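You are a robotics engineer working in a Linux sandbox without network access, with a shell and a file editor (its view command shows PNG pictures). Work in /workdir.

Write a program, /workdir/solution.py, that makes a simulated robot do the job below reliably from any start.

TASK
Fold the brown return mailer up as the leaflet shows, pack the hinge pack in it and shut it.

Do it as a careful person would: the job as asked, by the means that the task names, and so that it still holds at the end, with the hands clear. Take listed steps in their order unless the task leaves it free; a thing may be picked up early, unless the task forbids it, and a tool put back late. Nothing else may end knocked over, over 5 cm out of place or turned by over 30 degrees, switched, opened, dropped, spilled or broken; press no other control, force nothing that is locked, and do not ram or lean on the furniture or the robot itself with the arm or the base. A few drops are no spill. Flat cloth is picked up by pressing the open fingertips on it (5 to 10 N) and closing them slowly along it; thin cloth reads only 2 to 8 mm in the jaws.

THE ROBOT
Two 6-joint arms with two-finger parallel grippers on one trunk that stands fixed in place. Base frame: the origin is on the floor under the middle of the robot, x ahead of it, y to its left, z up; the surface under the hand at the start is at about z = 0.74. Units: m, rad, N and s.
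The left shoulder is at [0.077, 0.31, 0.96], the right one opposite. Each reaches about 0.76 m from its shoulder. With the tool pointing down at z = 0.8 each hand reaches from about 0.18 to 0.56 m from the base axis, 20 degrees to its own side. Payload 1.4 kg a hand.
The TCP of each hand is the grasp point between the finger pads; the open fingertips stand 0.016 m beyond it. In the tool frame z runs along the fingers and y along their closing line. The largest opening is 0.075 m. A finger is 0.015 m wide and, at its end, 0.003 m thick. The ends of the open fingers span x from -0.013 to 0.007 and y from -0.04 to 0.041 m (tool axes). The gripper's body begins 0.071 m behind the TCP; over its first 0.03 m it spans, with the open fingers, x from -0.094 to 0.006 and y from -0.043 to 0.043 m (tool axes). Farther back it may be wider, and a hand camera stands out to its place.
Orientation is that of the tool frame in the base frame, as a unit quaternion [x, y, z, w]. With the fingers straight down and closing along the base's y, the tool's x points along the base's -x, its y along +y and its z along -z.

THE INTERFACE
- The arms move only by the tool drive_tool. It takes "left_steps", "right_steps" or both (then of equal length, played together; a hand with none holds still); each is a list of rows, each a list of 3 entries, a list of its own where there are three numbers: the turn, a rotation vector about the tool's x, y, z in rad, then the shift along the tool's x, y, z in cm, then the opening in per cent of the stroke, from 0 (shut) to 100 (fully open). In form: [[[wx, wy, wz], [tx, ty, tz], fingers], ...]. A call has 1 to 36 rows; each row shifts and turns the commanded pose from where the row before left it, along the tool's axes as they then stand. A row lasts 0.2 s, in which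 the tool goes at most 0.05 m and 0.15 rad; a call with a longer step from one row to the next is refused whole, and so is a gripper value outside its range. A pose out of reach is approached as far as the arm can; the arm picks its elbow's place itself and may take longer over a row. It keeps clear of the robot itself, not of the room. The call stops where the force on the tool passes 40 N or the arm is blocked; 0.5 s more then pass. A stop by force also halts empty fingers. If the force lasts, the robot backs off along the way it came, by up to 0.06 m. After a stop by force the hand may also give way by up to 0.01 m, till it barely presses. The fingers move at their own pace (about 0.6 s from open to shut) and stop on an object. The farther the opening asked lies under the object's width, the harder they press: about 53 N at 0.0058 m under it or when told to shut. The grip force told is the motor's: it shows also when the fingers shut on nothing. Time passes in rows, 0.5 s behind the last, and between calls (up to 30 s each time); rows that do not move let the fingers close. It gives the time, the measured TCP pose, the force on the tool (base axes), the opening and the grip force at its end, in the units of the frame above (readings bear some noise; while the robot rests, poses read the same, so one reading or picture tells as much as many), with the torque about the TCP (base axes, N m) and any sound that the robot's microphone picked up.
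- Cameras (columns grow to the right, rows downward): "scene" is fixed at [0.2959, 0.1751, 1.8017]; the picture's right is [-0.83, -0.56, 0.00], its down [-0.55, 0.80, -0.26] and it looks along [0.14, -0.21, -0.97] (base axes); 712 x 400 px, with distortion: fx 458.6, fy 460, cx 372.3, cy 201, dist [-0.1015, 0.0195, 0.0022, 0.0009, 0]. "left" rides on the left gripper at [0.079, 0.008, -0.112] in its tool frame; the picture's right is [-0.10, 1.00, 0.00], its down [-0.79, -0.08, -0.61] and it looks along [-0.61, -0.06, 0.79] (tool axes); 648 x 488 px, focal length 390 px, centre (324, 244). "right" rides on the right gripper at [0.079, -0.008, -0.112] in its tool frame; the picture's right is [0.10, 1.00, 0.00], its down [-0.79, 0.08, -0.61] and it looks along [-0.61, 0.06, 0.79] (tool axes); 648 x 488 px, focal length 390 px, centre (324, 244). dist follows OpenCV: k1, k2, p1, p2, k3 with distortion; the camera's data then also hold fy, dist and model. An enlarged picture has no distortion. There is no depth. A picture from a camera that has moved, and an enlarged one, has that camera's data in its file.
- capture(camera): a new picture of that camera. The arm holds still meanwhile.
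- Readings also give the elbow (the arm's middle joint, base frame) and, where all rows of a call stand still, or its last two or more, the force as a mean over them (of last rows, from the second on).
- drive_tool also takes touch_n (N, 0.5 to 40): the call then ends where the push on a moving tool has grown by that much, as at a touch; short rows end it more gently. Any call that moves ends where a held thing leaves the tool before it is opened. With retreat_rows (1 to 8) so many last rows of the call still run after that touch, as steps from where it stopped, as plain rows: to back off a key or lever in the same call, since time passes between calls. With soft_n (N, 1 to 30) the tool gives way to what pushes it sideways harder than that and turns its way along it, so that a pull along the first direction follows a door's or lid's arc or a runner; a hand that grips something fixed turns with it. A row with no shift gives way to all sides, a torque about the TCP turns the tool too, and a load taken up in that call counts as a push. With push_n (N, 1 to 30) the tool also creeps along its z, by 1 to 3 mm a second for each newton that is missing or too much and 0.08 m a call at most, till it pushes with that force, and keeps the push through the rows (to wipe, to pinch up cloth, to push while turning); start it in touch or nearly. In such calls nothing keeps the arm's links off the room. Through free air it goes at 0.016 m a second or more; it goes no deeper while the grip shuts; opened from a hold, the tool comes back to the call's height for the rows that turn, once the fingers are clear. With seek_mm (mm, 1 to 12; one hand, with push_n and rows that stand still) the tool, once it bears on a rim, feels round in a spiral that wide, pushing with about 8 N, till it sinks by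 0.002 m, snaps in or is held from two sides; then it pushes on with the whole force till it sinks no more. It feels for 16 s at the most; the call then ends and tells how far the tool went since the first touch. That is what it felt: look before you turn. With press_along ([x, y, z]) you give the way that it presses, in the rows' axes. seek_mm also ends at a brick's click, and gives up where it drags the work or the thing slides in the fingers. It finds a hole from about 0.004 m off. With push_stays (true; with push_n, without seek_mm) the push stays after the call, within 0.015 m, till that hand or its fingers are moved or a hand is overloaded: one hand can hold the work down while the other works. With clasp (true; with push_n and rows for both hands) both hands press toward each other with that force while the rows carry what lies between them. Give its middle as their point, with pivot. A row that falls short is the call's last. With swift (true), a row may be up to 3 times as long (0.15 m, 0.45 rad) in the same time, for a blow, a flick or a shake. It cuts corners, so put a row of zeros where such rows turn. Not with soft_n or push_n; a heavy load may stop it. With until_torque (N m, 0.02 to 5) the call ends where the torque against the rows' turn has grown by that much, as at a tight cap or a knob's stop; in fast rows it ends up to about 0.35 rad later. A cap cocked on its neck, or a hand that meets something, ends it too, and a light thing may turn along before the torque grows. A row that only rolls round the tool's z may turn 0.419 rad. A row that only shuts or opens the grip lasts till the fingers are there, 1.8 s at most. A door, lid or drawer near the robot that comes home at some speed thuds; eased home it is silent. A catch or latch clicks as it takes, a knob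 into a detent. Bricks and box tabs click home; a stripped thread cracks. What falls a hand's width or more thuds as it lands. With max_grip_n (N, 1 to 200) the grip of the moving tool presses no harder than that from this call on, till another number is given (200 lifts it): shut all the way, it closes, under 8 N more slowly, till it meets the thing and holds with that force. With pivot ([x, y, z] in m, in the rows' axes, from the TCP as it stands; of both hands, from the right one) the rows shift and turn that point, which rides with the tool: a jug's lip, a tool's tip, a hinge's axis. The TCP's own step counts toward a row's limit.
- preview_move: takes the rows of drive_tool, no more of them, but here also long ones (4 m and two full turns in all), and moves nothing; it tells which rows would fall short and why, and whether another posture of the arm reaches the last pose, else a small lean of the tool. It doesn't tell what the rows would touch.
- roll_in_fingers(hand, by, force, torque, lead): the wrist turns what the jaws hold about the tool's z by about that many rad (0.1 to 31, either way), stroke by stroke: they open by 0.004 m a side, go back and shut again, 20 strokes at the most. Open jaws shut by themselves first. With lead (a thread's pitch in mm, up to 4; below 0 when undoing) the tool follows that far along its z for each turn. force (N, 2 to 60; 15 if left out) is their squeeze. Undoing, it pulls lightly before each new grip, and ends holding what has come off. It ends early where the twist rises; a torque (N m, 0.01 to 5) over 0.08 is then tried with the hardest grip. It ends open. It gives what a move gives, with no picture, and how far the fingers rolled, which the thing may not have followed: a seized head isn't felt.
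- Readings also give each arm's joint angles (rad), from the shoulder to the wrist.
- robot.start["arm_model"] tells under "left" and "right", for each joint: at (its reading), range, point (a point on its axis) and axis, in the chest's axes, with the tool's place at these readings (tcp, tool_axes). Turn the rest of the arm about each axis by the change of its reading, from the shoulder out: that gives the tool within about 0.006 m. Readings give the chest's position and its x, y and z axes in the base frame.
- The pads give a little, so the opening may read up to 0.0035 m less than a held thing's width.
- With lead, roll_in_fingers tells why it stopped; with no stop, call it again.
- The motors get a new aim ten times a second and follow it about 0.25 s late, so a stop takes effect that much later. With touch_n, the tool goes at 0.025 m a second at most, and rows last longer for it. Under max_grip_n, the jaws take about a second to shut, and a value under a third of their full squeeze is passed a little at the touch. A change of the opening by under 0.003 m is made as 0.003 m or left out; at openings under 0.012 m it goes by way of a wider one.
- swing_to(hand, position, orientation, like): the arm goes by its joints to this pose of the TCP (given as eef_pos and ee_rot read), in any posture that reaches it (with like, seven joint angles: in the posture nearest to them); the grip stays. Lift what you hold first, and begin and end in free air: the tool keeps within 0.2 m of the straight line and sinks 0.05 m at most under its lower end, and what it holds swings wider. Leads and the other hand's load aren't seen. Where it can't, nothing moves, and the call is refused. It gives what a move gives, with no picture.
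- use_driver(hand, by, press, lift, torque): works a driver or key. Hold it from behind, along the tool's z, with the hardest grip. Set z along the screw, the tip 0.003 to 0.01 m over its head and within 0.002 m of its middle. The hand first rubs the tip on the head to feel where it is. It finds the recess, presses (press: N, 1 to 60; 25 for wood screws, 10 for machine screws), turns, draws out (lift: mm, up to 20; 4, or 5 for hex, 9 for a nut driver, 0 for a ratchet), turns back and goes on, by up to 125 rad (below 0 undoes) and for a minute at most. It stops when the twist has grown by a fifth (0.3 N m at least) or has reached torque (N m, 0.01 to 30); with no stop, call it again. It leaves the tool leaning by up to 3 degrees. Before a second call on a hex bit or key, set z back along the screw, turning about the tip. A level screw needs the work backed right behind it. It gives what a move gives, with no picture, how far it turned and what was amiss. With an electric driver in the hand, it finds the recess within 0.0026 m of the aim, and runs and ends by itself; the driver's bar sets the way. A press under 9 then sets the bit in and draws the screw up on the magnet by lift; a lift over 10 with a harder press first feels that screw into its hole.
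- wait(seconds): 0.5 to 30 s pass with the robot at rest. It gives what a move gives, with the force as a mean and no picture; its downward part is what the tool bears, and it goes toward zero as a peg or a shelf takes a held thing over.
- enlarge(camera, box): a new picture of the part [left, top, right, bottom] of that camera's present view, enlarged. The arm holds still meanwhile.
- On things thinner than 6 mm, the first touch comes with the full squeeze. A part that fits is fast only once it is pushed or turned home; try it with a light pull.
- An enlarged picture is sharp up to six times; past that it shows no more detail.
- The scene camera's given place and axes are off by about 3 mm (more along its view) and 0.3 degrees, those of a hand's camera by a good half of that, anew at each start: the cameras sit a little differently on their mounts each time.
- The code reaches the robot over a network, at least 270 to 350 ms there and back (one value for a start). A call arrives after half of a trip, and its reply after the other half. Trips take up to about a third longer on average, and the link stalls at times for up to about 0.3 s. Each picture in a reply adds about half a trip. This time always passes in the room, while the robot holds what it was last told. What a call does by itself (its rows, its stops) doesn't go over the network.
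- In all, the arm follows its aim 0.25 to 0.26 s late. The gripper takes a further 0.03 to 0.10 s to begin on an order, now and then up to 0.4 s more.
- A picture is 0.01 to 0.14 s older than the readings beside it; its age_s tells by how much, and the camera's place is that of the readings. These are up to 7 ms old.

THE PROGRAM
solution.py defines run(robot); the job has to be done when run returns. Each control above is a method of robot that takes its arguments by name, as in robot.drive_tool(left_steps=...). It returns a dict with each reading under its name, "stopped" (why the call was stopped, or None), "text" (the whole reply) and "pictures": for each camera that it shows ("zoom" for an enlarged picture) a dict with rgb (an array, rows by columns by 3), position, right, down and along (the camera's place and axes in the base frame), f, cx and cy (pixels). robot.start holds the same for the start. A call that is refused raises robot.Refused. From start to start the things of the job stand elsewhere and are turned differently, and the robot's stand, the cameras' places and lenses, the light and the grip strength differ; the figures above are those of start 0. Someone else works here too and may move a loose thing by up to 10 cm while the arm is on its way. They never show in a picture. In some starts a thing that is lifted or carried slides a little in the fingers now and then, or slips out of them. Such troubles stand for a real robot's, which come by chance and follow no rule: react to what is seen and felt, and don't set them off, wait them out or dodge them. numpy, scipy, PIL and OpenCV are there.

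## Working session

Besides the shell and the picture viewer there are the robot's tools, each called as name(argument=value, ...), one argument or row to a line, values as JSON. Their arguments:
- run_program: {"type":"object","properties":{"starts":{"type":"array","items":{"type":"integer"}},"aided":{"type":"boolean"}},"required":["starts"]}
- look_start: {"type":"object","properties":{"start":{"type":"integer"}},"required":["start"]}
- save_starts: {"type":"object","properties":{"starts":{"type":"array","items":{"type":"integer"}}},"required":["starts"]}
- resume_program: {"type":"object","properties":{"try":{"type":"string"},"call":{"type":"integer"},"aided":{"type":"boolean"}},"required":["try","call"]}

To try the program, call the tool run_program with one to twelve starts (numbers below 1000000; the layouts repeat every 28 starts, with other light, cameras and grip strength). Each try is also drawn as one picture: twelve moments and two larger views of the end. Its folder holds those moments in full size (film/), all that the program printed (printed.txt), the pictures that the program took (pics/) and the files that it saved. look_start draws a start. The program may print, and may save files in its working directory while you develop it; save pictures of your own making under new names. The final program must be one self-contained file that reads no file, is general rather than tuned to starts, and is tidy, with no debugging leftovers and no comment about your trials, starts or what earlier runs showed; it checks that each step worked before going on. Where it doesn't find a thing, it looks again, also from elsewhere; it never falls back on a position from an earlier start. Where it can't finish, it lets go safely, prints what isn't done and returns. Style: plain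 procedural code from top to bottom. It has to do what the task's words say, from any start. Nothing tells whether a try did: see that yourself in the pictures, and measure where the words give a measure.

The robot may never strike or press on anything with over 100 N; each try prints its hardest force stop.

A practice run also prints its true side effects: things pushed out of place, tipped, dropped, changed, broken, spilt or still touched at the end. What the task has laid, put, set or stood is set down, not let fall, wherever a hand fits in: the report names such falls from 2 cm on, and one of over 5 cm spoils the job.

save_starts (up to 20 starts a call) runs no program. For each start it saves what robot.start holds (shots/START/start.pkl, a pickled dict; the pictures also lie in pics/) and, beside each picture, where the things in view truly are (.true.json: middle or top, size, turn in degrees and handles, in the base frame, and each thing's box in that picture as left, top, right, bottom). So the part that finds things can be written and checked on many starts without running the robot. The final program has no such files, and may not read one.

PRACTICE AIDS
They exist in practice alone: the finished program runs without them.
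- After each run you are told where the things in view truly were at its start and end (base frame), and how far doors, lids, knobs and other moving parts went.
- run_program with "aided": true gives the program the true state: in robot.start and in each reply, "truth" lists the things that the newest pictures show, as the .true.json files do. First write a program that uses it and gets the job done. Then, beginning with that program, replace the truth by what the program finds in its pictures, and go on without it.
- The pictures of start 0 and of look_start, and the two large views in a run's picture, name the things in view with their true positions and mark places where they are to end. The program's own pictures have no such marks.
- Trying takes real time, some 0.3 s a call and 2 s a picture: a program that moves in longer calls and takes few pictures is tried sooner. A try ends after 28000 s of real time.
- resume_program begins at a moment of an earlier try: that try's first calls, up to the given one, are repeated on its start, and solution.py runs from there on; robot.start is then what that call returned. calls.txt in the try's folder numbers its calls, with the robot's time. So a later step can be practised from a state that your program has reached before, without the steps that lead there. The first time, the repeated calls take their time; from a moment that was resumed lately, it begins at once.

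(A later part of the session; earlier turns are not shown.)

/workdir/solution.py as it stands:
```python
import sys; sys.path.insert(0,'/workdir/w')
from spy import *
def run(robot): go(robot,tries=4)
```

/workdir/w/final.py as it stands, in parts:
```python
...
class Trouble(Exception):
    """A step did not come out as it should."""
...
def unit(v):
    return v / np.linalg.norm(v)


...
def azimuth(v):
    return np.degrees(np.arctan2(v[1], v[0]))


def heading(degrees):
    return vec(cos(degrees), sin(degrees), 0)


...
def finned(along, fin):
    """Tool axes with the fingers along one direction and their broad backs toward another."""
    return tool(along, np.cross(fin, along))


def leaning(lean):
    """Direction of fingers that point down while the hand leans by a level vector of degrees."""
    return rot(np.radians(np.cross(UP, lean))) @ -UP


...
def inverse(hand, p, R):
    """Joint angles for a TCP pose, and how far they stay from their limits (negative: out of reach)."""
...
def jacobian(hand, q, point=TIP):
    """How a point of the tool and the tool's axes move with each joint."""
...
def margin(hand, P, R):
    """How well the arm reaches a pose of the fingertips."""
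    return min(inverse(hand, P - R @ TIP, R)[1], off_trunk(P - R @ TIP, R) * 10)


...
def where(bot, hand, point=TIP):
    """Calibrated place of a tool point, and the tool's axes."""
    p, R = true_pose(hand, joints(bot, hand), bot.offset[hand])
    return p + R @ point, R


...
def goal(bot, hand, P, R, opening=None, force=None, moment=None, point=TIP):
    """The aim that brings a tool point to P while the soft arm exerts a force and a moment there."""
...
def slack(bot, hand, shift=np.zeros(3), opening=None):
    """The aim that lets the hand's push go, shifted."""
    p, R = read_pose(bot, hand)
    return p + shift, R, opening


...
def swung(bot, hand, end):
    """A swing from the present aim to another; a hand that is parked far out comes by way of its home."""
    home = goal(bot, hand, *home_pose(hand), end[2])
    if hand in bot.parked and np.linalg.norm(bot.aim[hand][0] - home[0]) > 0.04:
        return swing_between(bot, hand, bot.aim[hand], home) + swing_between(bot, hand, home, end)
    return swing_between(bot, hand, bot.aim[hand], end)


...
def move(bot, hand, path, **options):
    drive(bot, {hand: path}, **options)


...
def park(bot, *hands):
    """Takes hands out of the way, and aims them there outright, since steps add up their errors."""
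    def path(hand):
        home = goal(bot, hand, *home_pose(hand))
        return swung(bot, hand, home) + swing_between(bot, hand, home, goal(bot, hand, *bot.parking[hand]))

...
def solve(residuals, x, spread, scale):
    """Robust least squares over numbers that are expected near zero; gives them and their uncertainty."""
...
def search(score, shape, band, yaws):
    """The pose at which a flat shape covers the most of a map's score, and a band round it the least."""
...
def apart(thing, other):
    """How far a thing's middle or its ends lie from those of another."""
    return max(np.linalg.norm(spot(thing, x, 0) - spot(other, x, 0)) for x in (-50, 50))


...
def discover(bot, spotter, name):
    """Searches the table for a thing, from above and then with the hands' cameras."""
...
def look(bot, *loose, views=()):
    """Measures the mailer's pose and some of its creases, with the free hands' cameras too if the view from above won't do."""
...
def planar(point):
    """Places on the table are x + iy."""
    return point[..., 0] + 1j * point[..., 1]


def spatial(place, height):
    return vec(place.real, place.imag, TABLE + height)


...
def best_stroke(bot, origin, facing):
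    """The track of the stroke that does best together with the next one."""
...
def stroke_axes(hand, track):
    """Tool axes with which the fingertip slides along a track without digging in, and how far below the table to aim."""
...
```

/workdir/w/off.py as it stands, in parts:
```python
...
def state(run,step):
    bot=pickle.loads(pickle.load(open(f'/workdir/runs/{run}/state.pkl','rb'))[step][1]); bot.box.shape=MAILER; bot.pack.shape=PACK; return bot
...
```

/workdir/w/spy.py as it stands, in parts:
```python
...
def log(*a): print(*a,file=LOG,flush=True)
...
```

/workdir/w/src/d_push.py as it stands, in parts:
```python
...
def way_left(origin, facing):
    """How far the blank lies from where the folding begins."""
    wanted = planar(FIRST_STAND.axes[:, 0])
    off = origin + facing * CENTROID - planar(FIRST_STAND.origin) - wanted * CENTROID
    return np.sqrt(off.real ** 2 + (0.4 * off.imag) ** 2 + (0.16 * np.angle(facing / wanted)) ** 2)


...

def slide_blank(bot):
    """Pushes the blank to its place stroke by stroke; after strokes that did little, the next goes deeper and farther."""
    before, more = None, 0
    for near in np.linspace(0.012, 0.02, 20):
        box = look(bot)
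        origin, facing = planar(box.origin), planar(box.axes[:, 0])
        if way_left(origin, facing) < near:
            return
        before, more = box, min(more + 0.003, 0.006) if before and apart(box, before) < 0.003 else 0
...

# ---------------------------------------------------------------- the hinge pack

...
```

```bash
cd /workdir; w/S 098_start1028 50 90 | cut -c1-150; w/S 098_start1030 44 48 | cut -c1-150; grep -E "RIM|PACK" runs/098_start1028/log.txt | head -4; ls runs/098_start1028/film
```

```text
  SEEN at 416 22 y-112 err -0.5 -0.1 y0.3 sh0.97 n204 // 
[53] slide_blank l(-163 78 18) f(1 2 -2) c2 g0  |418 18 742 y-113 P638,252,753,y-93,t0
[54] slide_blank l(-162 78 3) f(0 4 -3) c3 g0  |418 18 742 y-113 P638,252,753,y-93,t0
[55] slide_blank l(-155 83 5) f(5 386 -28) c2 g10  |417 17 742 y-113 P638,252,753,y-93,t0 !! n row 6 (left hand): the force on the tool passed its lim
[56] slide_blank l(-155 79 56) f(1 -1 2) c6 g0  |417 17 742 y-113 P638,252,753,y-93,t0
[57] park l(-303 -257 184) f(9 -12 -8) c1 g0  |417 17 742 y-113 P638,252,753,y-93,t0
  SEEN at 415 21 y-112 err -0.1 -0.3 y0.1 sh0.98 n208 // 
[61] slide_blank l(-161 79 16) f(-1 5 -2) c2 g0  |417 17 742 y-113 P638,252,753,y-93,t0
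[62] slide_blank l(-162 78 3) f(-0 4 -4) c9 g0  |417 17 742 y-113 P638,252,753,y-93,t0
[63] slide_blank l(-143 90 4) f(12 392 -29) c5 g0  |414 10 742 y-114 P638,252,753,y-93,t0 !! n row 7 (left hand): the force on the tool passed its lim
[64] slide_blank l(-142 86 56) f(0 -1 2) c3 g0  |414 10 742 y-114 P638,252,753,y-93,t0
[65] park l(-304 -259 180) f(7 -8 -3) c2 g0  |414 10 742 y-114 P638,252,753,y-93,t0
  SEEN at 412 14 y-113 err -0.3 0.0 y0.1 sh0.97 n207 // 
[69] slide_blank l(-162 79 17) f(0 1 -2) c2 g0  |414 10 742 y-114 P638,252,753,y-93,t0
[70] slide_blank l(-162 80 4) f(0 1 -3) c5 g0  |414 10 742 y-114 P638,252,753,y-93,t0
[71] slide_blank l(-147 86 5) f(4 360 -16) c2 g0  |412 6 742 y-115 P638,252,753,y-93,t0 !! n row 6 (left hand): the force on the tool passed its limit
[72] slide_blank l(-147 85 59) f(2 -12 1) c1 g0  |412 6 742 y-115 P638,252,753,y-93,t0
[73] park l(-304 -264 178) f(-3 -1 2) c2 g0  |412 6 742 y-115 P638,252,753,y-93,t0
  SEEN at 410 10 y-114 err -0.2 -0.3 y0.2 sh0.98 n209 // 
[77] slide_blank l(-162 79 16) f(0 1 -1) c1 g0  |412 6 742 y-115 P638,252,753,y-93,t0
[78] slide_blank l(-162 79 4) f(-0 4 -3) c3 g0  |412 6 742 y-115 P638,252,753,y-93,t0
[79] slide_blank l(-146 87 5) f(3 364 -15) c3 g0  |409 1 742 y-115 P638,252,753,y-93,t0 !! n row 6 (left hand): the force on the tool passed its limit
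[80] slide_blank l(-146 85 58) f(-0 6 3) c5 g0  |409 1 742 y-115 P638,252,753,y-93,t0
[81] park l(-308 -270 179) f(4 -1 -1) c3 g0  |409 1 742 y-115 P638,252,753,y-93,t0
  SEEN at 407 4 y-115 err -0.3 -0.5 y-0.6 sh0.98 n212 // 
[85] slide_blank l(-162 78 17) f(-1 9 -2) c5 g0  |409 1 742 y-115 P638,252,753,y-93,t0
[86] slide_blank l(-163 78 4) f(-1 7 -3) c4 g0  |409 1 742 y-115 P638,252,753,y-93,t0
[87] slide_blank l(-26 143 5) f(3 19 -3) c7 g0  |403 -37 742 y-130 P638,252,753,y-93,t0
[88] slide_blank l(-26 141 59) f(1 9 3) c12 g0  |401 -38 742 y-130 P638,252,753,y-93,t0
[89] park l(-310 -273 181) f(2 -2 -1) c1 g0  |401 -38 742 y-130 P638,252,753,y-93,t0
  SEEN at 417 -90 y-93 err -0.3 0.5 y-0.5 sh0.99 n214 // 
[45] slide_blank r(186 70 15) f(-1 4 -1) c1 g0  |415 -92 y-93 P617,188,753,y-88,t0
[46] slide_blank r(186 71 0) f(-1 1 -1) c1 g0  |415 -92 y-93 P617,188,753,y-88,t0
[47] slide_blank r(154 -105 -1) f(-2 -14 -1) c2 g0  |370 -49 742 y-127 P617,188,753,y-88,t0 !! row 16 (right hand): the force on the tool passed its l
[48] slide_blank r(154 -107 57) f(1 -2 2) c2 g0  |370 -49 742 y-127 P617,188,753,y-88,t0
  RIM [ 0.24 -0.48  0.44]
  PACK at 636 257 y87 err 2.1 -0.8 y-0.2 sh0.51
  RIM [ 0.24 -0.47  0.45]
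  PACK at 636 257 y87 err 2.1 -0.7 y-0.3 sh0.52
00_0s.png
01_40s.png
02_78s.png
03_138s.png
04_200s.png
05_288s.png
06_416s.png
07_576s.png
08_756s.png
09_938s.png
10_1101s.png
11_1259s.png
```

```bash
cd /workdir; ls -d runs/0[89]*/log.txt | wc -l; grep -H "passed its limit" runs/08[4-9]*/log.txt runs/09*/log.txt | sed -E 's/runs\///; s/\/log.txt:/ /; s/ (L|R)(BE|FE|IW|OW|WT|LW)=-?[0-9]+//g; s/!!.*(row [0-9]+ \([a-z]+).*/\1/' | cut -c1-150
```

```text
60
085_start68 [429] trace<settle l(-212 167 78) f(0 15 -42) c3 g75 B=89 F=89 |419 8 741 y-89 t0 P643,196,753,y0,t0 row 4 (left
085_start68 [445] trace<settle l(-212 166 78) f(13 63 -34) c7 g75 B=89 F=89 |419 8 741 y-89 t0 P643,196,753,y0,t0 row 4 (left
085_start73 [77] slide_blank<make_ready r(135 -42 1) f(-22 -26 -8) c1 g0  |399 -225 741 y-162 t0 P630,186,753,y-30,t0 row 5 (right
092_start206 [128] raise_edge<catch_front l(-154 -602 98) f(152 365 -155) c1 g45 r(-47 -89 24) f(16 10 -3) c0 g70  |384 -156 742 y-176 t0 P577,220,753
092_start206 [139] raise_edge<catch_front l(-177 -528 100) f(166 296 -138) c2 g45 r(-48 -86 22) f(14 7 -2) c2 g69  |384 -156 742 y-176 t0 P577,220,753
092_start206 [150] raise_edge<catch_front l(-163 -580 98) f(159 342 -151) c1 g45 r(-42 -87 20) f(-23 -13 1) c1 g69  |384 -156 742 y-176 t0 P577,220,75
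092_start206 [269] park<let_go l(-419 101 98) f(-391 299 117) c1 g24 |441 -57 741 y-104 t0 P577,220,753,y-30,t0 row 21 (left
092_start206 [282] park<let_go l(-404 81 76) f(-407 318 108) c8 g26 |457 -46 741 y-112 t0 P577,220,753,y-30,t0 row 20 (left
092_start206 [289] come_to<pinch l(-55 -74 17) f(4 5 -6) c2 g34 B=74 F=57 |457 -46 741 y-112 t0 P577,220,753,y-30,t0 row 4 (left
092_start206 [292] park<let_go l(-374 -75 90) f(-541 159 107) c8 g59 |457 -46 741 y-112 t0 P577,220,753,y-30,t0 row 18 (left
092_start206 [305] park<let_go l(-404 71 74) f(-413 313 107) c8 g25 |455 -49 741 y-110 t0 P577,220,753,y-30,t0 row 20 (left
098_start1028 [55] slide_blank<make_ready l(-155 83 5) f(5 386 -28) c2 g10  |417 17 742 y-113 t0 P638,252,753,y-93,t0 row 6 (left
098_start1028 [63] slide_blank<make_ready l(-143 90 4) f(12 392 -29) c5 g0  |414 10 742 y-114 t0 P638,252,753,y-93,t0 row 7 (left
098_start1028 [71] slide_blank<make_ready l(-147 86 5) f(4 360 -16) c2 g0  |412 6 742 y-115 t0 P638,252,753,y-93,t0 row 6 (left
098_start1028 [79] slide_blank<make_ready l(-146 87 5) f(3 364 -15) c3 g0  |409 1 742 y-115 t0 P638,252,753,y-93,t0 row 6 (left
098_start1030 [47] slide_blank<make_ready r(154 -105 -1) f(-2 -14 -1) c2 g0  |370 -49 742 y-127 t0 P617,188,753,y-88,t0 row 16 (right
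```

```bash
cd /workdir/w; cat > jam.py <<'E'
from off import *
def table(hand,track,trails=(0,)):
    way, outward = unit(spatial(track[-1], 0) - spatial(track[1], 0)), azimuth(spatial(track[3], 0) - SHOULDER[hand])
    out=[]
    for lean, fin, trail in product((0, 10, 20, 30), range(-90, 91, 30), trails):
        R = finned(leaning(-lean * heading(outward)+trail*way), heading(outward + fin))
        ends = [spatial(place, 0.04) for place in (track[0], track[-1])]
        rises = [(J / STIFFNESS @ J.T)[2] * 1000 for P in ends for J in [jacobian(hand, inverse(hand, P - R @ TIP, R)[0])[:3]]]
        w0=unit(spatial(track[2],0)-spatial(track[1],0))
        give = min(rise[2] - 1.1 * rise @ way for rise in rises)
        cramped = sum(max(0, 0.15 - margin(hand, P, R)) for P in ends)
        out.append((round(min(give, 1.5) - 20 * cramped - 0.015 * lean - 0.001 * abs(fin)-0.015*trail,2),lean,fin,trail,round(give,2),rises[0].round(2).tolist(),w0.round(2).tolist(),round(cramped,2)))
    return sorted(out)[::-1][:3]
for run,x,y,yaw in (('098_start1028',.416,.022,-112),('098_start1030',.417,-.09,-93)):
    bot=state(run,1)
    track=best_stroke(bot,complex(x,y),np.exp(1j*np.radians(yaw))); hand = min(SIDE, key=lambda hand: np.abs(track - planar(SHOULDER[hand])).max())
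    print(hand,track.round(3)); 
    for t in ((0,),(0,10,20)):
        for r in table(hand,track,t): print('  ',r)
E
python3 jam.py
```

```text
left [0.548+0.142j 0.541+0.123j 0.548+0.079j 0.551+0.034j 0.549-0.011j
 0.542-0.056j]
   (1.11, 20, 90, 0, np.float64(2.93), [3.8, -1.8, 4.93], [0.16, -0.99, 0.0], 0)
   (1.05, 30, 0, 0, np.float64(3.32), [4.44, -1.52, 5.02], [0.16, -0.99, 0.0], 0)
   (1.02, 30, 30, 0, np.float64(3.17), [4.28, -1.71, 5.09], [0.16, -0.99, 0.0], 0)
   (1.11, 20, 90, 0, np.float64(2.93), [3.8, -1.8, 4.93], [0.16, -0.99, 0.0], 0)
   (1.05, 30, 0, 0, np.float64(3.32), [4.44, -1.52, 5.02], [0.16, -0.99, 0.0], 0)
   (1.02, 30, 30, 0, np.float64(3.17), [4.28, -1.71, 5.09], [0.16, -0.99, 0.0], 0)
right [0.477-0.277j 0.457-0.276j 0.412-0.276j 0.368-0.269j 0.325-0.255j
 0.285-0.236j]
   (1.44, 0, 60, 0, np.float64(1.76), [1.3, -0.5, 2.68], [-1.0, 0.01, 0.0], 0)
   (1.44, 0, -60, 0, np.float64(1.57), [1.14, 0.6, 2.67], [-1.0, 0.01, 0.0], 0)
   (1.41, 0, 90, 0, np.float64(2.39), [1.96, -0.49, 2.75], [-1.0, 0.01, 0.0], 0)
   (1.44, 0, 60, 0, np.float64(1.76), [1.3, -0.5, 2.68], [-1.0, 0.01, 0.0], 0)
   (1.44, 0, -60, 0, np.float64(1.57), [1.14, 0.6, 2.67], [-1.0, 0.01, 0.0], 0)
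   (1.41, 0, 90, 0, np.float64(2.39), [1.96, -0.49, 2.75], [-1.0, 0.01, 0.0], 0)
```

```bash
cd /workdir/w; cat > jam2.py <<'E'
from off import *
import re
rows=[]
for d in sorted(glob.glob('/workdir/runs/08[5-9]_*')+glob.glob('/workdir/runs/09*')):
    if not os.path.exists(d+'/state.pkl'): continue
    run=os.path.basename(d)
    try: bot=state(run,2)
    except Exception: continue
    L=open(d+'/log.txt').read().split('== STEP 2')[0].split('\n')
    for i,l in enumerate(L):
        m=re.match(r'  SEEN at (-?\d+) (-?\d+) y(-?\d+)',l)
        if m and i+3<len(L) and all('] slide_blank' in x for x in L[i+1:i+4]):
            o,f=complex(int(m[1]),int(m[2]))/1000,np.exp(1j*np.radians(int(m[3])))
            p=re.search(r' ([lr])\((-?\d+) (-?\d+) (-?\d+)\)',L[i+1]); e=re.search(r' ([lr])\((-?\d+) (-?\d+) (-?\d+)\) f\((-?\d+) (-?\d+) (-?\d+)',L[i+3])
            try: track=best_stroke(bot,o,f)
            except Trouble: continue
            if abs((track[0]-o)/f*1000-complex(int(p[2]),int(p[3])))>9: continue
            hand={'l':'left','r':'right'}[p[1]]; R,depth=stroke_axes(hand,track)
            rows.append((run,hand,track,R,depth,'limit' in L[i+3],np.hypot(int(e[5]),int(e[6]))))
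pickle.dump(rows,open('/workdir/w/jam.pkl','wb')); print(len(rows))
E
time python3 jam2.py; cat > jam3.py <<'E'
from off import *
rows=pickle.load(open('/workdir/w/jam.pkl','rb')); out=[]
for run,hand,track,R,depth,stop,f in rows:
    w=[]
    for a,b in zip(track[1:-1],track[2:]):
        J=jacobian(hand,inverse(hand,spatial(a,0)-R@TIP,R)[0])[:3]; C=J/STIFFNESS@J.T; Fo=np.linalg.solve(C,unit(spatial(b,0)-spatial(a,0))); w.append(-Fo[2]/np.hypot(*Fo[:2]))
    out.append((round(max(w),2),round(w[0],2),run[4:],int(stop),int(f),round(abs(track[-1]-track[1]),2),round(depth*1000)))
out.sort(reverse=True)
for o in out[:22]: print(*o)
print([ (i,o) for i,o in enumerate(out) if o[3]]); print(np.percentile([o[0] for o in out],[10,50,75,90]))
E
python3 jam3.py
```

```text
158
0.9 0.9 start86 0 9 0.18 4
0.74 0.74 start1028 1 392 0.18 8
0.74 0.74 start1028 1 386 0.18 8
0.72 0.72 start104 0 2 0.18 8
0.69 0.69 start76 0 29 0.14 8
0.69 0.69 start1029 0 24 0.18 8
0.69 0.69 start1028 1 364 0.14 8
0.69 0.69 start1028 1 360 0.14 8
0.68 0.68 start77 0 20 0.18 8
0.68 0.68 start1028 0 19 0.14 8
0.67 -0.36 start207 0 7 0.18 4
0.66 0.66 start96 0 22 0.18 4
0.63 0.63 start68 0 7 0.18 4
0.54 0.54 start86 0 14 0.18 8
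0.53 0.21 start74 0 28 0.18 4
0.51 0.11 start1026 0 16 0.18 4
0.45 0.45 start76 0 21 0.1 8
0.44 0.4 start206 0 13 0.02 4
0.43 0.43 start67 0 15 0.18 6
0.4 0.4 start70 0 7 0.18 7
0.4 0.4 start238 0 23 0.18 7
0.39 0.39 start207 0 19 0.18 8
[(1, (np.float64(0.74), np.float64(0.74), 'start1028', 1, 392, np.float64(0.18), 8)), (2, (np.float64(0.74), np.float64(0.74), 'start1028', 1, 386, np.float64(0.18), 8)), (6, (np.float64(0.69), np.float64(0.69), 'start1028', 1, 364, np.float64(0.14), 8)), (7, (np.float64(0.69), np.float64(0.69), 'start1028', 1, 360, np.float64(0.14), 8)), (37, (np.float64(0.01), np.float64(-0.55), 'start1030', 1, 14, np.float64(0.18), 5))]
[-0.74  -0.325 -0.035  0.468]
real	1m23.039s
user	1m18.451s
sys	0m3.897s
```

```bash
cd /workdir/w; cat > jam4.py <<'E'
from off import *
rows=pickle.load(open('/workdir/w/jam.pkl','rb')); out=[]
def choices(hand,track,trails):
    way, outward = unit(spatial(track[-1], 0) - spatial(track[1], 0)), azimuth(spatial(track[3], 0) - SHOULDER[hand])
    ways=[unit(spatial(b-a,-TABLE)) for a,b in (track[1:3],track[-2:])]
    out=[]
    for lean, fin, trail in product((0, 10, 20, 30), range(-90, 91, 30), trails):
        R = finned(leaning(-lean * heading(outward)+trail*way), heading(outward + fin))
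        ends = [spatial(place, 0.04) for place in (track[0], track[-1])]
        C = [(J / STIFFNESS @ J.T) * 1000 for P in ends for J in [jacobian(hand, inverse(hand, P - R @ TIP, R)[0])[:3]]]
        give = min(c[2,2] - 1.1 * c[2] @ way for c in C)
        wedge=max(-f[2]/np.hypot(*f[:2]) for c,w in zip(C,ways) for f in [np.linalg.solve(c,w)])
        cramped = sum(max(0, 0.15 - margin(hand, P, R)) for P in ends)
        base=min(give, 1.5) - 20 * cramped - 0.015 * lean - 0.001 * abs(fin)-0.015*abs(trail)
        out.append((base,base-3*max(0,wedge-0.45),lean,fin,trail,round(give,2),round(wedge,2),round(cramped,2)))
    return out
for run,hand,track,R,depth,stop,f in rows:
    c=choices(hand,track,(0,)); a=max(c)
    if a[6]>0.5:
        b=max(c,key=lambda x:x[1]); d=max(choices(hand,track,(-15,0,15)),key=lambda x:x[1])
        print(run[4:],int(stop),*[tuple(map(float,x[2:])) for x in (a,b,d)])
E
python3 jam4.py
```

```text
start68 0 (10.0, -60.0, 0.0, 1.38, 0.53, 0.0) (10.0, -60.0, 0.0, 1.38, 0.53, 0.0) (10.0, -60.0, 0.0, 1.38, 0.53, 0.0)
start76 0 (20.0, 60.0, 0.0, 2.6, 0.61, 0.0) (20.0, -90.0, 0.0, 3.64, 0.54, 0.0) (20.0, -90.0, 0.0, 3.64, 0.54, 0.0)
start77 0 (20.0, -60.0, 0.0, 2.92, 0.59, 0.0) (20.0, -60.0, 0.0, 2.92, 0.59, 0.0) (20.0, -60.0, 0.0, 2.92, 0.59, 0.0)
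start86 0 (0.0, 60.0, 0.0, 0.27, 0.91, 0.0) (0.0, -60.0, 0.0, 0.18, 0.69, 0.01) (0.0, -30.0, 15.0, 3.37, -0.29, 0.0)
start104 0 (20.0, 90.0, 0.0, 3.13, 0.64, 0.0) (20.0, 90.0, 0.0, 3.13, 0.64, 0.0) (20.0, 0.0, -15.0, 2.97, 0.58, 0.0)
start96 0 (10.0, -60.0, 0.0, 1.33, 0.57, 0.0) (10.0, -60.0, 0.0, 1.33, 0.57, 0.0) (10.0, -60.0, 0.0, 1.33, 0.57, 0.0)
start207 0 (0.0, -60.0, 0.0, 0.35, 0.52, 0.0) (0.0, -60.0, 0.0, 0.35, 0.52, 0.0) (0.0, -30.0, 15.0, 3.37, -0.38, 0.0)
start1028 1 (20.0, 90.0, 0.0, 2.93, 0.66, 0.0) (20.0, 90.0, 0.0, 2.93, 0.66, 0.0) (20.0, 30.0, -15.0, 2.8, 0.6, 0.0)
start1028 1 (20.0, 90.0, 0.0, 2.91, 0.66, 0.0) (20.0, 90.0, 0.0, 2.91, 0.66, 0.0) (20.0, 30.0, -15.0, 2.79, 0.6, 0.0)
start1028 1 (20.0, 60.0, 0.0, 2.58, 0.61, 0.0) (20.0, -90.0, 0.0, 3.61, 0.55, 0.0) (20.0, -90.0, 0.0, 3.61, 0.55, 0.0)
start1028 1 (20.0, 60.0, 0.0, 2.64, 0.6, 0.0) (20.0, -90.0, 0.0, 3.68, 0.54, 0.0) (20.0, -90.0, 0.0, 3.68, 0.54, 0.0)
start1028 0 (20.0, 60.0, 0.0, 2.67, 0.6, 0.0) (20.0, -90.0, 0.0, 3.71, 0.53, 0.0) (20.0, -90.0, 0.0, 3.71, 0.53, 0.0)
start1029 0 (20.0, -60.0, 0.0, 2.9, 0.59, 0.0) (20.0, -60.0, 0.0, 2.9, 0.59, 0.0) (20.0, -60.0, 0.0, 2.9, 0.59, 0.0)
```

```bash
cd /workdir/w; python3 - <<'E'
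s=open('src/d_push.py').read()
a=s.index('def slide_blank(bot):'); b=s.index('# ---------------------------------------------------------------- the hinge pack')
new='''def push_along(bot, track, more):
    """Runs a fingertip along a track on the table, some way deeper and farther than planned; False if it jams."""
    way = unit(track[-1] - track[-2])
    track[-1] += 1.5 * more * way
    hand = min(SIDE, key=lambda hand: np.abs(track - planar(SHOULDER[hand])).max())
    R, depth = stroke_axes(hand, track)
    depth, beyond, ran = depth + more, 0, False
    at = lambda place, height: goal(bot, hand, spatial(place, height), R, 0)
    move(bot, hand, swung(bot, hand, at(track[0], 0.06)) + [at(track[0], 0.012)])
    with suppress(Trouble):
        move(bot, hand, [at(track[0], height) for height in (0.005, 0, -depth / 2)])
        move(bot, hand, [at(place, -depth) for place in (*track, track[-1])], step=0.015)
        ran = True
        for _ in range(2):
            short = ((track[-1] - planar(where(bot, hand)[0])) / way).real
            if short > 0.007:
                beyond = min(beyond + short - 0.004, 0.03)
                move(bot, hand, [at(track[-1] + beyond * way, -depth)] * 2, step=0.008, touch_n=12)
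    move(bot, hand, [slack(bot, hand, height * UP) for height in (0.012, 0.06)], step=0.015)
    park(bot, hand)
    return ran


def slide_blank(bot):
    """Pushes the blank to its place stroke by stroke: less deep after one that jammed, deeper after one that did little."""
    before, more, ran = None, 0, True
    for near in np.linspace(0.012, 0.02, 20):
        box = look(bot)
        origin, facing = planar(box.origin), planar(box.axes[:, 0])
        if way_left(origin, facing) < near:
            return
        if not ran:
            more = -0.003
        else:
            more = min(more + 0.003, 0.006) if before and apart(box, before) < 0.003 else 0
        before, ran = box, push_along(bot, best_stroke(bot, origin, facing), more)
        bot.box = discover(bot, spot_blank, "blank")
    raise Trouble("the blank doesn't come to its place")


'''
open('src/d_push.py','w').write(s[:a]+new+s[b:])
E
./sol "last=1,tries=4"; cat src/f_lid.py; tail -5 ../runs/098_start1024/log.txt | cut -c1-150
```

```text
# ---------------------------------------------------------------- packing

# The pack's way round the upright lid to its bed: how far it is to the side, ahead and above.
WAY_IN = ((0.22, -0.05, 0.11), (0.19, 0.04, 0.1), (0.1, 0.04, 0.085), (0, 0.03, 0.08), (0, 0, 0.07))


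def pack_is_in(bot):
    """Whether the left hand's camera, from over the box, shows white where the pack's top should be."""
    box = bring_to(bot, SIDE_STAND, "lid")
    view = slant_view(bot, "left", spot(box, 0, -60, 190), -box.axes[:, 1])
    top = np.array([spot(box, x, y, 29) for x in range(-35, 36, 5) for y in range(-15, 16, 5)])
    return np.nanmedian(sampled(view.yellow, lens(view, bot.offset, bot.mount)(top)[0])) < np.percentile(view.yellow, 70) - 0.12


def stow_pack(bot):
    if pack_is_in(bot):
        return
    for _ in range(4):
        if ease(bot, find_pack(bot)) > 0.26 or not draw_pack(bot, partial(ease, bot)):
            break
    box = bring_to(bot, SIDE_STAND, "lid")
    hand, P, R = take_pack(bot, bed(box))
    if apart(look(bot, "lid"), box) > 0.006:
        raise Trouble("the box has been moved")
    front, out = -box.axes[:, 1], outward(box, "left")
    R = turn(np.cross(UP, front), 4) @ R
    way_in = [goal(bot, hand, P + aside * out + ahead * front + height * UP, R) for aside, ahead, height in WAY_IN]
    move(bot, hand, [shifted(bot, hand, 0.065 * UP)])
    move(bot, hand, swung(bot, hand, way_in[0]) + way_in[1:], step=0.025)
    lay_pack(bot, hand, P, R, 0.07)
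    move(bot, hand, [shifted(bot, hand, 0.03 * UP + 0.04 * front)], step=0.02)
    park(bot, hand)
    if not pack_is_in(bot):
        raise Trouble("the hinge pack isn't seen in the box")


# ---------------------------------------------------------------- the wings, the flap and the lid

LID_STAND = placed(MAILER, 0.423, 0, -150)
# Angles of the lid and of the flap, lean of the fingers and their opening in mm.
TUCK_PATH = ((-4, 68, 20, 48), (8, 76, 17, 48), (20, 82, 16, 48), (28, 90, 18, 46), (38, 104, 28, 40), (48, 112, 42, 36),
             (57, 114, 50, 33), (66, 111, 52, 33))
PRESS_PATH = ((68, 52, 30), (72, 48, 30), (74, 36, 33), (77, 24, 38), (84, 18, 41), (93, 15, 41), (94, 15, 41))


def lid_way(box, angle):
    """The direction along the lid when it has come forward by an angle."""
    return UP * cos(angle) - box.axes[:, 1] * sin(angle)


def flap_grip(box, hand, aside, flap=0.0):
    """Fingertips' place and tool axes that pinch the flap on the upright lid, and the crease's place beside them."""
    out, Q = outward(box, hand), turn(box.axes[:, 0], flap)
    hinge = spot(box, 0, 55, 159) + aside * out
    return hinge + 0.024 * Q @ UP, Q @ finned(leaning(52 * out), -out), hinge


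def take_flap(bot, box, hand, aside):
    P, R, _ = flap_grip(box, hand, aside)
    pinch(bot, hand, P, R, 0.05, -0.08 * R[:, 2])


def wing_pose(box, hand, angle):
    """The shut fingers against the wing's outer face, and the force that bends it."""
    out, ey = outward(box, hand), box.axes[:, 1]
    along, way = out * cos(angle) - ey * sin(angle), -out * sin(angle) - ey * cos(angle)
    lean = 52 * out + np.interp(angle, (0, 90, 165), (0, -15, -40)) * ey
    lever = np.interp(angle, (30, 60, 110, 140), (0.033, 0.03, 0.03, 0.033))
    P = spot(box, 0, 55.5, 120) + 0.082 * out + lever * along - 0.006 * way
    return P, finned(leaning(lean), -out), 0, way * crease_moment(0.085, angle) / lever


def bend_wing(bot, hand):
    """Overbends a wing while the other hand holds the lid by its flap; gives the angle at which the wing stays."""
    box = bring_to(bot, SIDE_STAND, "lid")
    holder, out, wing = OTHER[hand], outward(box, hand), hand + " wing"
    take_flap(bot, box, holder, 0.03)
    P, R, _ = flap_grip(box, holder, 0.03)
    move(bot, holder, [goal(bot, holder, P, R, force=-10 * UP)], step=0.01)
    P, R = wing_pose(box, hand, 0)[:2]
    come_to(bot, hand, P + 0.018 * box.axes[:, 1], R, 0, 0.07 * out)
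    held = (*bot.aim[holder], None)
    trace(bot, {hand: [wing_pose(box, hand, angle) for angle in (*range(0, 150, 10), 150, 150)]}, steady=holder)
    wait(bot, 6)
    easing = [goal(bot, hand, *wing_pose(box, hand, angle)[:2]) for angle in (135, 115, 95, 70)]
    drive(bot, {holder: [held], hand: easing}, step=0.015)
    move(bot, hand, [shifted(bot, hand, 0.06 * out + 0.02 * UP)])
    check_card(bot, holder)
    box.angles[wing] = 72
    park(bot, hand)
    let_go(bot, holder)
    return look(bot, "lid", wing, views=hand_views(bot, hand, spot(box, 0, 40, 120) + 0.08 * out, 1, 0.24)).angles[wing]


def fold_wing(bot, hand):
    if bend_wing(bot, hand) < 65 and bend_wing(bot, hand) < 55:
        raise Trouble("the wing doesn't stay bent")


def crease_flap(bot):
    """Twists the flap over while the box rocks back on its rear edge, which adds to what the wrist can turn.

    Then it bows the lid forward by the flap, so that the lid's crease gives when it is shut.
    """
    box = bring_to(bot, LID_STAND, "lid")
    (ex, ey, _), edge = box.axes.T, spot(box, 0, 55.5)

    def twisted(flap, tilt, load):
        P, R, hinge = flap_grip(box, "right", 0.008, flap)
        Q, moment = turn(-ex, tilt), crease_moment(0.156, flap)
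        force = -6 * UP + ey * (moment + 0.1 - 6 * 0.159 * sin(tilt)) / (0.159 * cos(tilt))
        return goal(bot, "right", edge + Q @ (hinge - edge), Q @ R, None, force * load, ex * moment * load, TIP + R.T @ (hinge - P))

    def bowed(lid, flap, down):
        P, R, _ = flap_grip(box, "right", 0.008, flap)
        root, Q = spot(box, 0, 55, 54.5), turn(ex, lid)
        return goal(bot, "right", root + Q @ (P - root), Q @ R, None, -UP * down)

    take_flap(bot, box, "right", 0.008)
    move(bot, "right", [twisted(*angles, 1) for angles in ((15, 0), (35, 3), (55, 8), (78, 16), (96, 25), (110, 33), (118, 40))],
         step=0.012, swing=0.1)
    wait(bot, 4)
    move(bot, "right", [twisted(*angles, 0.3) for angles in ((100, 30), (82, 18), (68, 6), (62, 0))], step=0.012, swing=0.1)
    check_card(bot, "right")
    move(bot, "right", [bowed(*state) for state in ((0, 60, 8), (12, 58, 8), (24, 50, 8), (36, 41, 7), (46, 33, 6))],
         step=0.01, swing=0.1)
    wait(bot, 4)
    move(bot, "right", [bowed(*state) for state in ((34, 44, 2), (22, 55, 0))], step=0.01, swing=0.1)
    check_card(bot, "right")
    box.angles.update(lid=20, flap=55)
    let_go(bot, "right", 0.05 * lid_way(box, 75))


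def lid_axes(box, lean):
    return finned(-lid_way(box, lean) - 0.3 * box.axes[:, 0], -box.axes[:, 0])


def tuck_pose(box, lid, flap, lean, opening):
    """The front fingertip on the flap's face, the rear finger over its crease."""
    crease = spot(box, 0, 54.5, 54.5) + 0.1044 * lid_way(box, lid)
    tip = crease + 0.036 * lid_way(box, lid + flap) - 0.003 * lid_way(box, lid + flap + 90)
    return tip + lid_way(box, lean - 90) * (opening / 2000 + 0.0015), lid_axes(box, lean), opening / 1000


def press_pose(box, lid, lean, opening):
    """The rear fingertip on the lid, near its front edge."""
    tip = spot(box, 0, 57.5, 54.5) + 0.088 * lid_way(box, lid) - 0.002 * lid_way(box, lid + 90)
    return tip - lid_way(box, lean - 90) * opening / 2000, lid_axes(box, lean), opening / 1000


def shut_lid(bot):
    """With the right hand as a stop behind the box, the left tucks the flap in behind the front wall and presses the lid home."""
    box = look(bot, "lid", "flap", views=[slant_view(bot, "left", spot(bot.box, 0, -120, 200), -bot.box.axes[:, 1])])
    ex, ey, _ = box.axes.T
    stop, Q = spot(box, 0, 58, 44), finned(leaning(48 * ey + 22 * ex), -ex)
    states = [state for state in between(TUCK_PATH, 4) if state[0] >= min(box.angles["lid"] - 2, 57)]
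    states = [(states[0][0], flap, *states[0][2:]) for flap in np.arange(35, states[0][1], 9)] + states
    path = [tuck_pose(box, *state) for state in states] + [press_pose(box, *state) for state in between(PRESS_PATH, 2)]
    come_to(bot, "right", stop + 0.004 * ey, Q, 0, 0.06 * ey + 0.04 * UP)
    come_to(bot, "left", *path[0], 0.025 * UP - 0.02 * ey)
    trace(bot, {"left": path, "right": [(stop, Q, 0)] * len(path)})
    move(bot, "left", [slack(bot, "left"), slack(bot, "left", 0.03 * UP)], step=0.008)
    drive(bot, {"left": [shifted(bot, "left", 0.06 * UP)],
                "right": [slack(bot, "right"), slack(bot, "right", 0.03 * ey), slack(bot, "right", 0.05 * ey + 0.05 * UP)]})
    park(bot, *SIDE)
    box.angles.update(lid=70, flap=90)
    if look(bot, "lid", "flap", views=[slant_view(bot, "right", spot(box, 50, 100, 190), unit(ey + 0.5 * ex))]).angles["lid"] < 82:
        raise Trouble("the lid doesn't stay shut")
[462] trace<bend_wing l(-32 55 180) f(1 3 -11) c11 g2 r(94 26 119) f(-2 -5 1) c4 g0 B=90 F=90 LBE=90 LWT=82 RBE=90 RFE=90 RIW=98 RLW=73 ROW=90 RWT=81 
[463] trace<bend_wing l(-34 55 180) f(2 5 -10) c10 g2 r(89 27 123) f(-3 -4 0) c3 g0 B=90 F=90 LBE=90 LWT=82 RBE=90 RFE=90 RIW=98 RLW=81 ROW=90 RWT=81 
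[464] trace<bend_wing l(-33 57 180) f(2 9 -8) c9 g2 r(85 30 124) f(-3 -4 2) c6 g0 B=90 F=90 LBE=90 LWT=82 RBE=90 RFE=90 RIW=98 RLW=89 ROW=90 RWT=81 |4
[465] trace<bend_wing l(-32 59 180) f(1 3 -10) c10 g2 r(80 30 127) f(-2 -2 0) c5 g0 B=90 F=90 LBE=90 LWT=82 RBE=90 RFE=90 RIW=98 RLW=100 ROW=90 RWT=81
[466] trace<bend_wing l(-32 60 180) f(0 -2 -11) c10 g2 r(76 32 127) f(-2 -1 1) c5 g0 B=90 F=90 LBE=90 LWT=82 RBE=90 RFE=90 RIW=98 RLW=110 ROW=90 RWT=8
```

run_program(
  starts=[1028],
  aided=true,
)

```text
start 1028: the program ran to its end; ended at 307 s after 131 calls; force stops 1, the hardest at 40 N; side effects: none; picture: runs/099_start1028/film.png
truly, at the start (base frame, m): brown return mailer middle [0.475, -0.012, 0.741], turned -76.0 degrees; hinge pack middle [0.638, 0.252, 0.753], turned -93.0 degrees; brown return mailer inside top [0.479, -0.011, 0.743], turned -76.0 degrees; brown return mailer left inner wall middle [0.432, 0.162, 0.741], turned to 0.0 degrees (shut 90.0, open 0.0); brown return mailer left wall top middle [0.439, 0.134, 0.741], turned to 0.0 degrees (shut 90.0, open 0.0); brown return mailer left front ear middle [0.371, 0.079, 0.741], turned to -0.0 degrees (shut 90.0, open 0.0); brown return mailer left outer wall middle [0.446, 0.105, 0.741], turned to -0.0 degrees (shut 90.0, open 0.0); brown return mailer left back ear middle [0.525, 0.118, 0.741], turned to 0.0 degrees (shut 90.0, open 0.0); brown return mailer front wall middle [0.397, -0.031, 0.741], turned to 0.0 degrees (shut 90.0, open 0.0); brown return mailer left lid wing middle [0.606, 0.126, 0.741], turned to 0.0 degrees (shut 90.0, open 0.0); brown return mailer back wall middle [0.553, 0.008, 0.741], turned to -0.0 degrees (shut 90.0, open 0.0);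 brown return mailer right front ear middle [0.426, -0.141, 0.741], turned to -0.0 degrees (shut 90.0, open 0.0); brown return mailer lid middle [0.63, 0.027, 0.741], turned to -0.0 degrees (shut 90.0, open 0.0); brown return mailer right inner wall middle [0.518, -0.185, 0.741], turned to 0.0 degrees (shut 90.0, open 0.0); brown return mailer right wall top middle [0.511, -0.157, 0.741], turned to 0.0 degrees (shut 90.0, open 0.0)
truly, at the end (base frame, m): brown return mailer middle [0.379, -0.161, 0.742], turned -179.0 degrees; hinge pack middle [0.638, 0.252, 0.753], turned -93.0 degrees; brown return mailer inside top [0.379, -0.165, 0.743], turned -179.0 degrees; brown return mailer right lid wing middle [0.282, -0.324, 0.742], turned to 0.0 degrees (shut 90.0, open 0.0); brown return mailer tuck flap middle [0.385, -0.396, 0.742], turned to 0.0 degrees (shut 90.0, open 0.0); brown return mailer lid middle [0.383, -0.32, 0.742], turned to 0.0 degrees (shut 90.0, open 0.0); brown return mailer right back ear middle [0.267, -0.243, 0.742], turned to 0.0 degrees (shut 90.0, open 0.0); brown return mailer back wall middle [0.381, -0.242, 0.741], turned to 0.0 degrees (shut 90.0, open 0.0); brown return mailer left lid wing middle [0.484, -0.319, 0.742], turned to 0.0 degrees (shut 90.0, open 0.0); brown return mailer right outer wall middle [0.259, -0.164, 0.742], turned to -0.0 degrees (shut 90.0, open 0.0); brown return mailer right wall top middle [0.229, -0.165, 0.742], turned to -0.0 degrees (shut 90.0, open 0.0); brown return mailer right inner wall middle [0.2, -0.166, 0.741], turned to 0.0 degrees (shut 90.0, open 0.0); brown return mailer left back ear middle [0.494, -0.237, 0.742], turned to 0.1 degrees (shut 90.0, open 0.0); brown return mailer right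 front ear middle [0.263, -0.085, 0.742], turned to 0.0 degrees (shut 90.0, open 0.0); brown return mailer left outer wall middle [0.499, -0.158, 0.742], turned to 0.0 degrees (shut 90.0, open 0.0); brown return mailer front wall middle [0.377, -0.081, 0.742], turned to -0.0 degrees (shut 90.0, open 0.0)
truly, parts that move: brown return mailer left inner wall turns from 90 (shut) to 0 (open) degrees: 0 at the start, 0 to 0 on the way, 0 at the end; brown return mailer left wall top turns from 90 (shut) to 0 (open) degrees: 0 at the start, 0 to 0 on the way, 0 at the end; brown return mailer left front ear turns from 90 (shut) to 0 (open) degrees: -0 at the start, -0 to 0.1 on the way, 0.1 at the end; brown return mailer left outer wall turns from 90 (shut) to 0 (open) degrees: -0 at the start, -0 to -0 on the way, 0 at the end; brown return mailer left back ear turns from 90 (shut) to 0 (open) degrees: 0 at the start, 0 to 0.1 on the way, 0.1 at the end; brown return mailer front wall turns from 90 (shut) to 0 (open) degrees: 0 at the start, 0 to 0 on the way, -0 at the end; brown return mailer left lid wing turns from 90 (shut) to 0 (open) degrees: 0 at the start, 0 to 0 on the way, 0 at the end; brown return mailer back wall turns from 90 (shut) to 0 (open) degrees: -0 at the start, -0 to -0 on the way, 0 at the end
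```

```bash
cd /workdir; w/mk; cp w/final.py solution.py; cp w/final.py w/good_100.py; python3 -m pyflakes solution.py 2>&1 | head; python3 -c "import ast;ast.parse(open('solution.py').read())"; awk 'length>132' solution.py | wc -l; grep -nE "open\(|truth|pickle|sys\.|/workdir" solution.py; ls runs | grep -E "start10(3[3-9]|4[0-4])$"
```

```text
python3.13: No module named pyflakes
0
```

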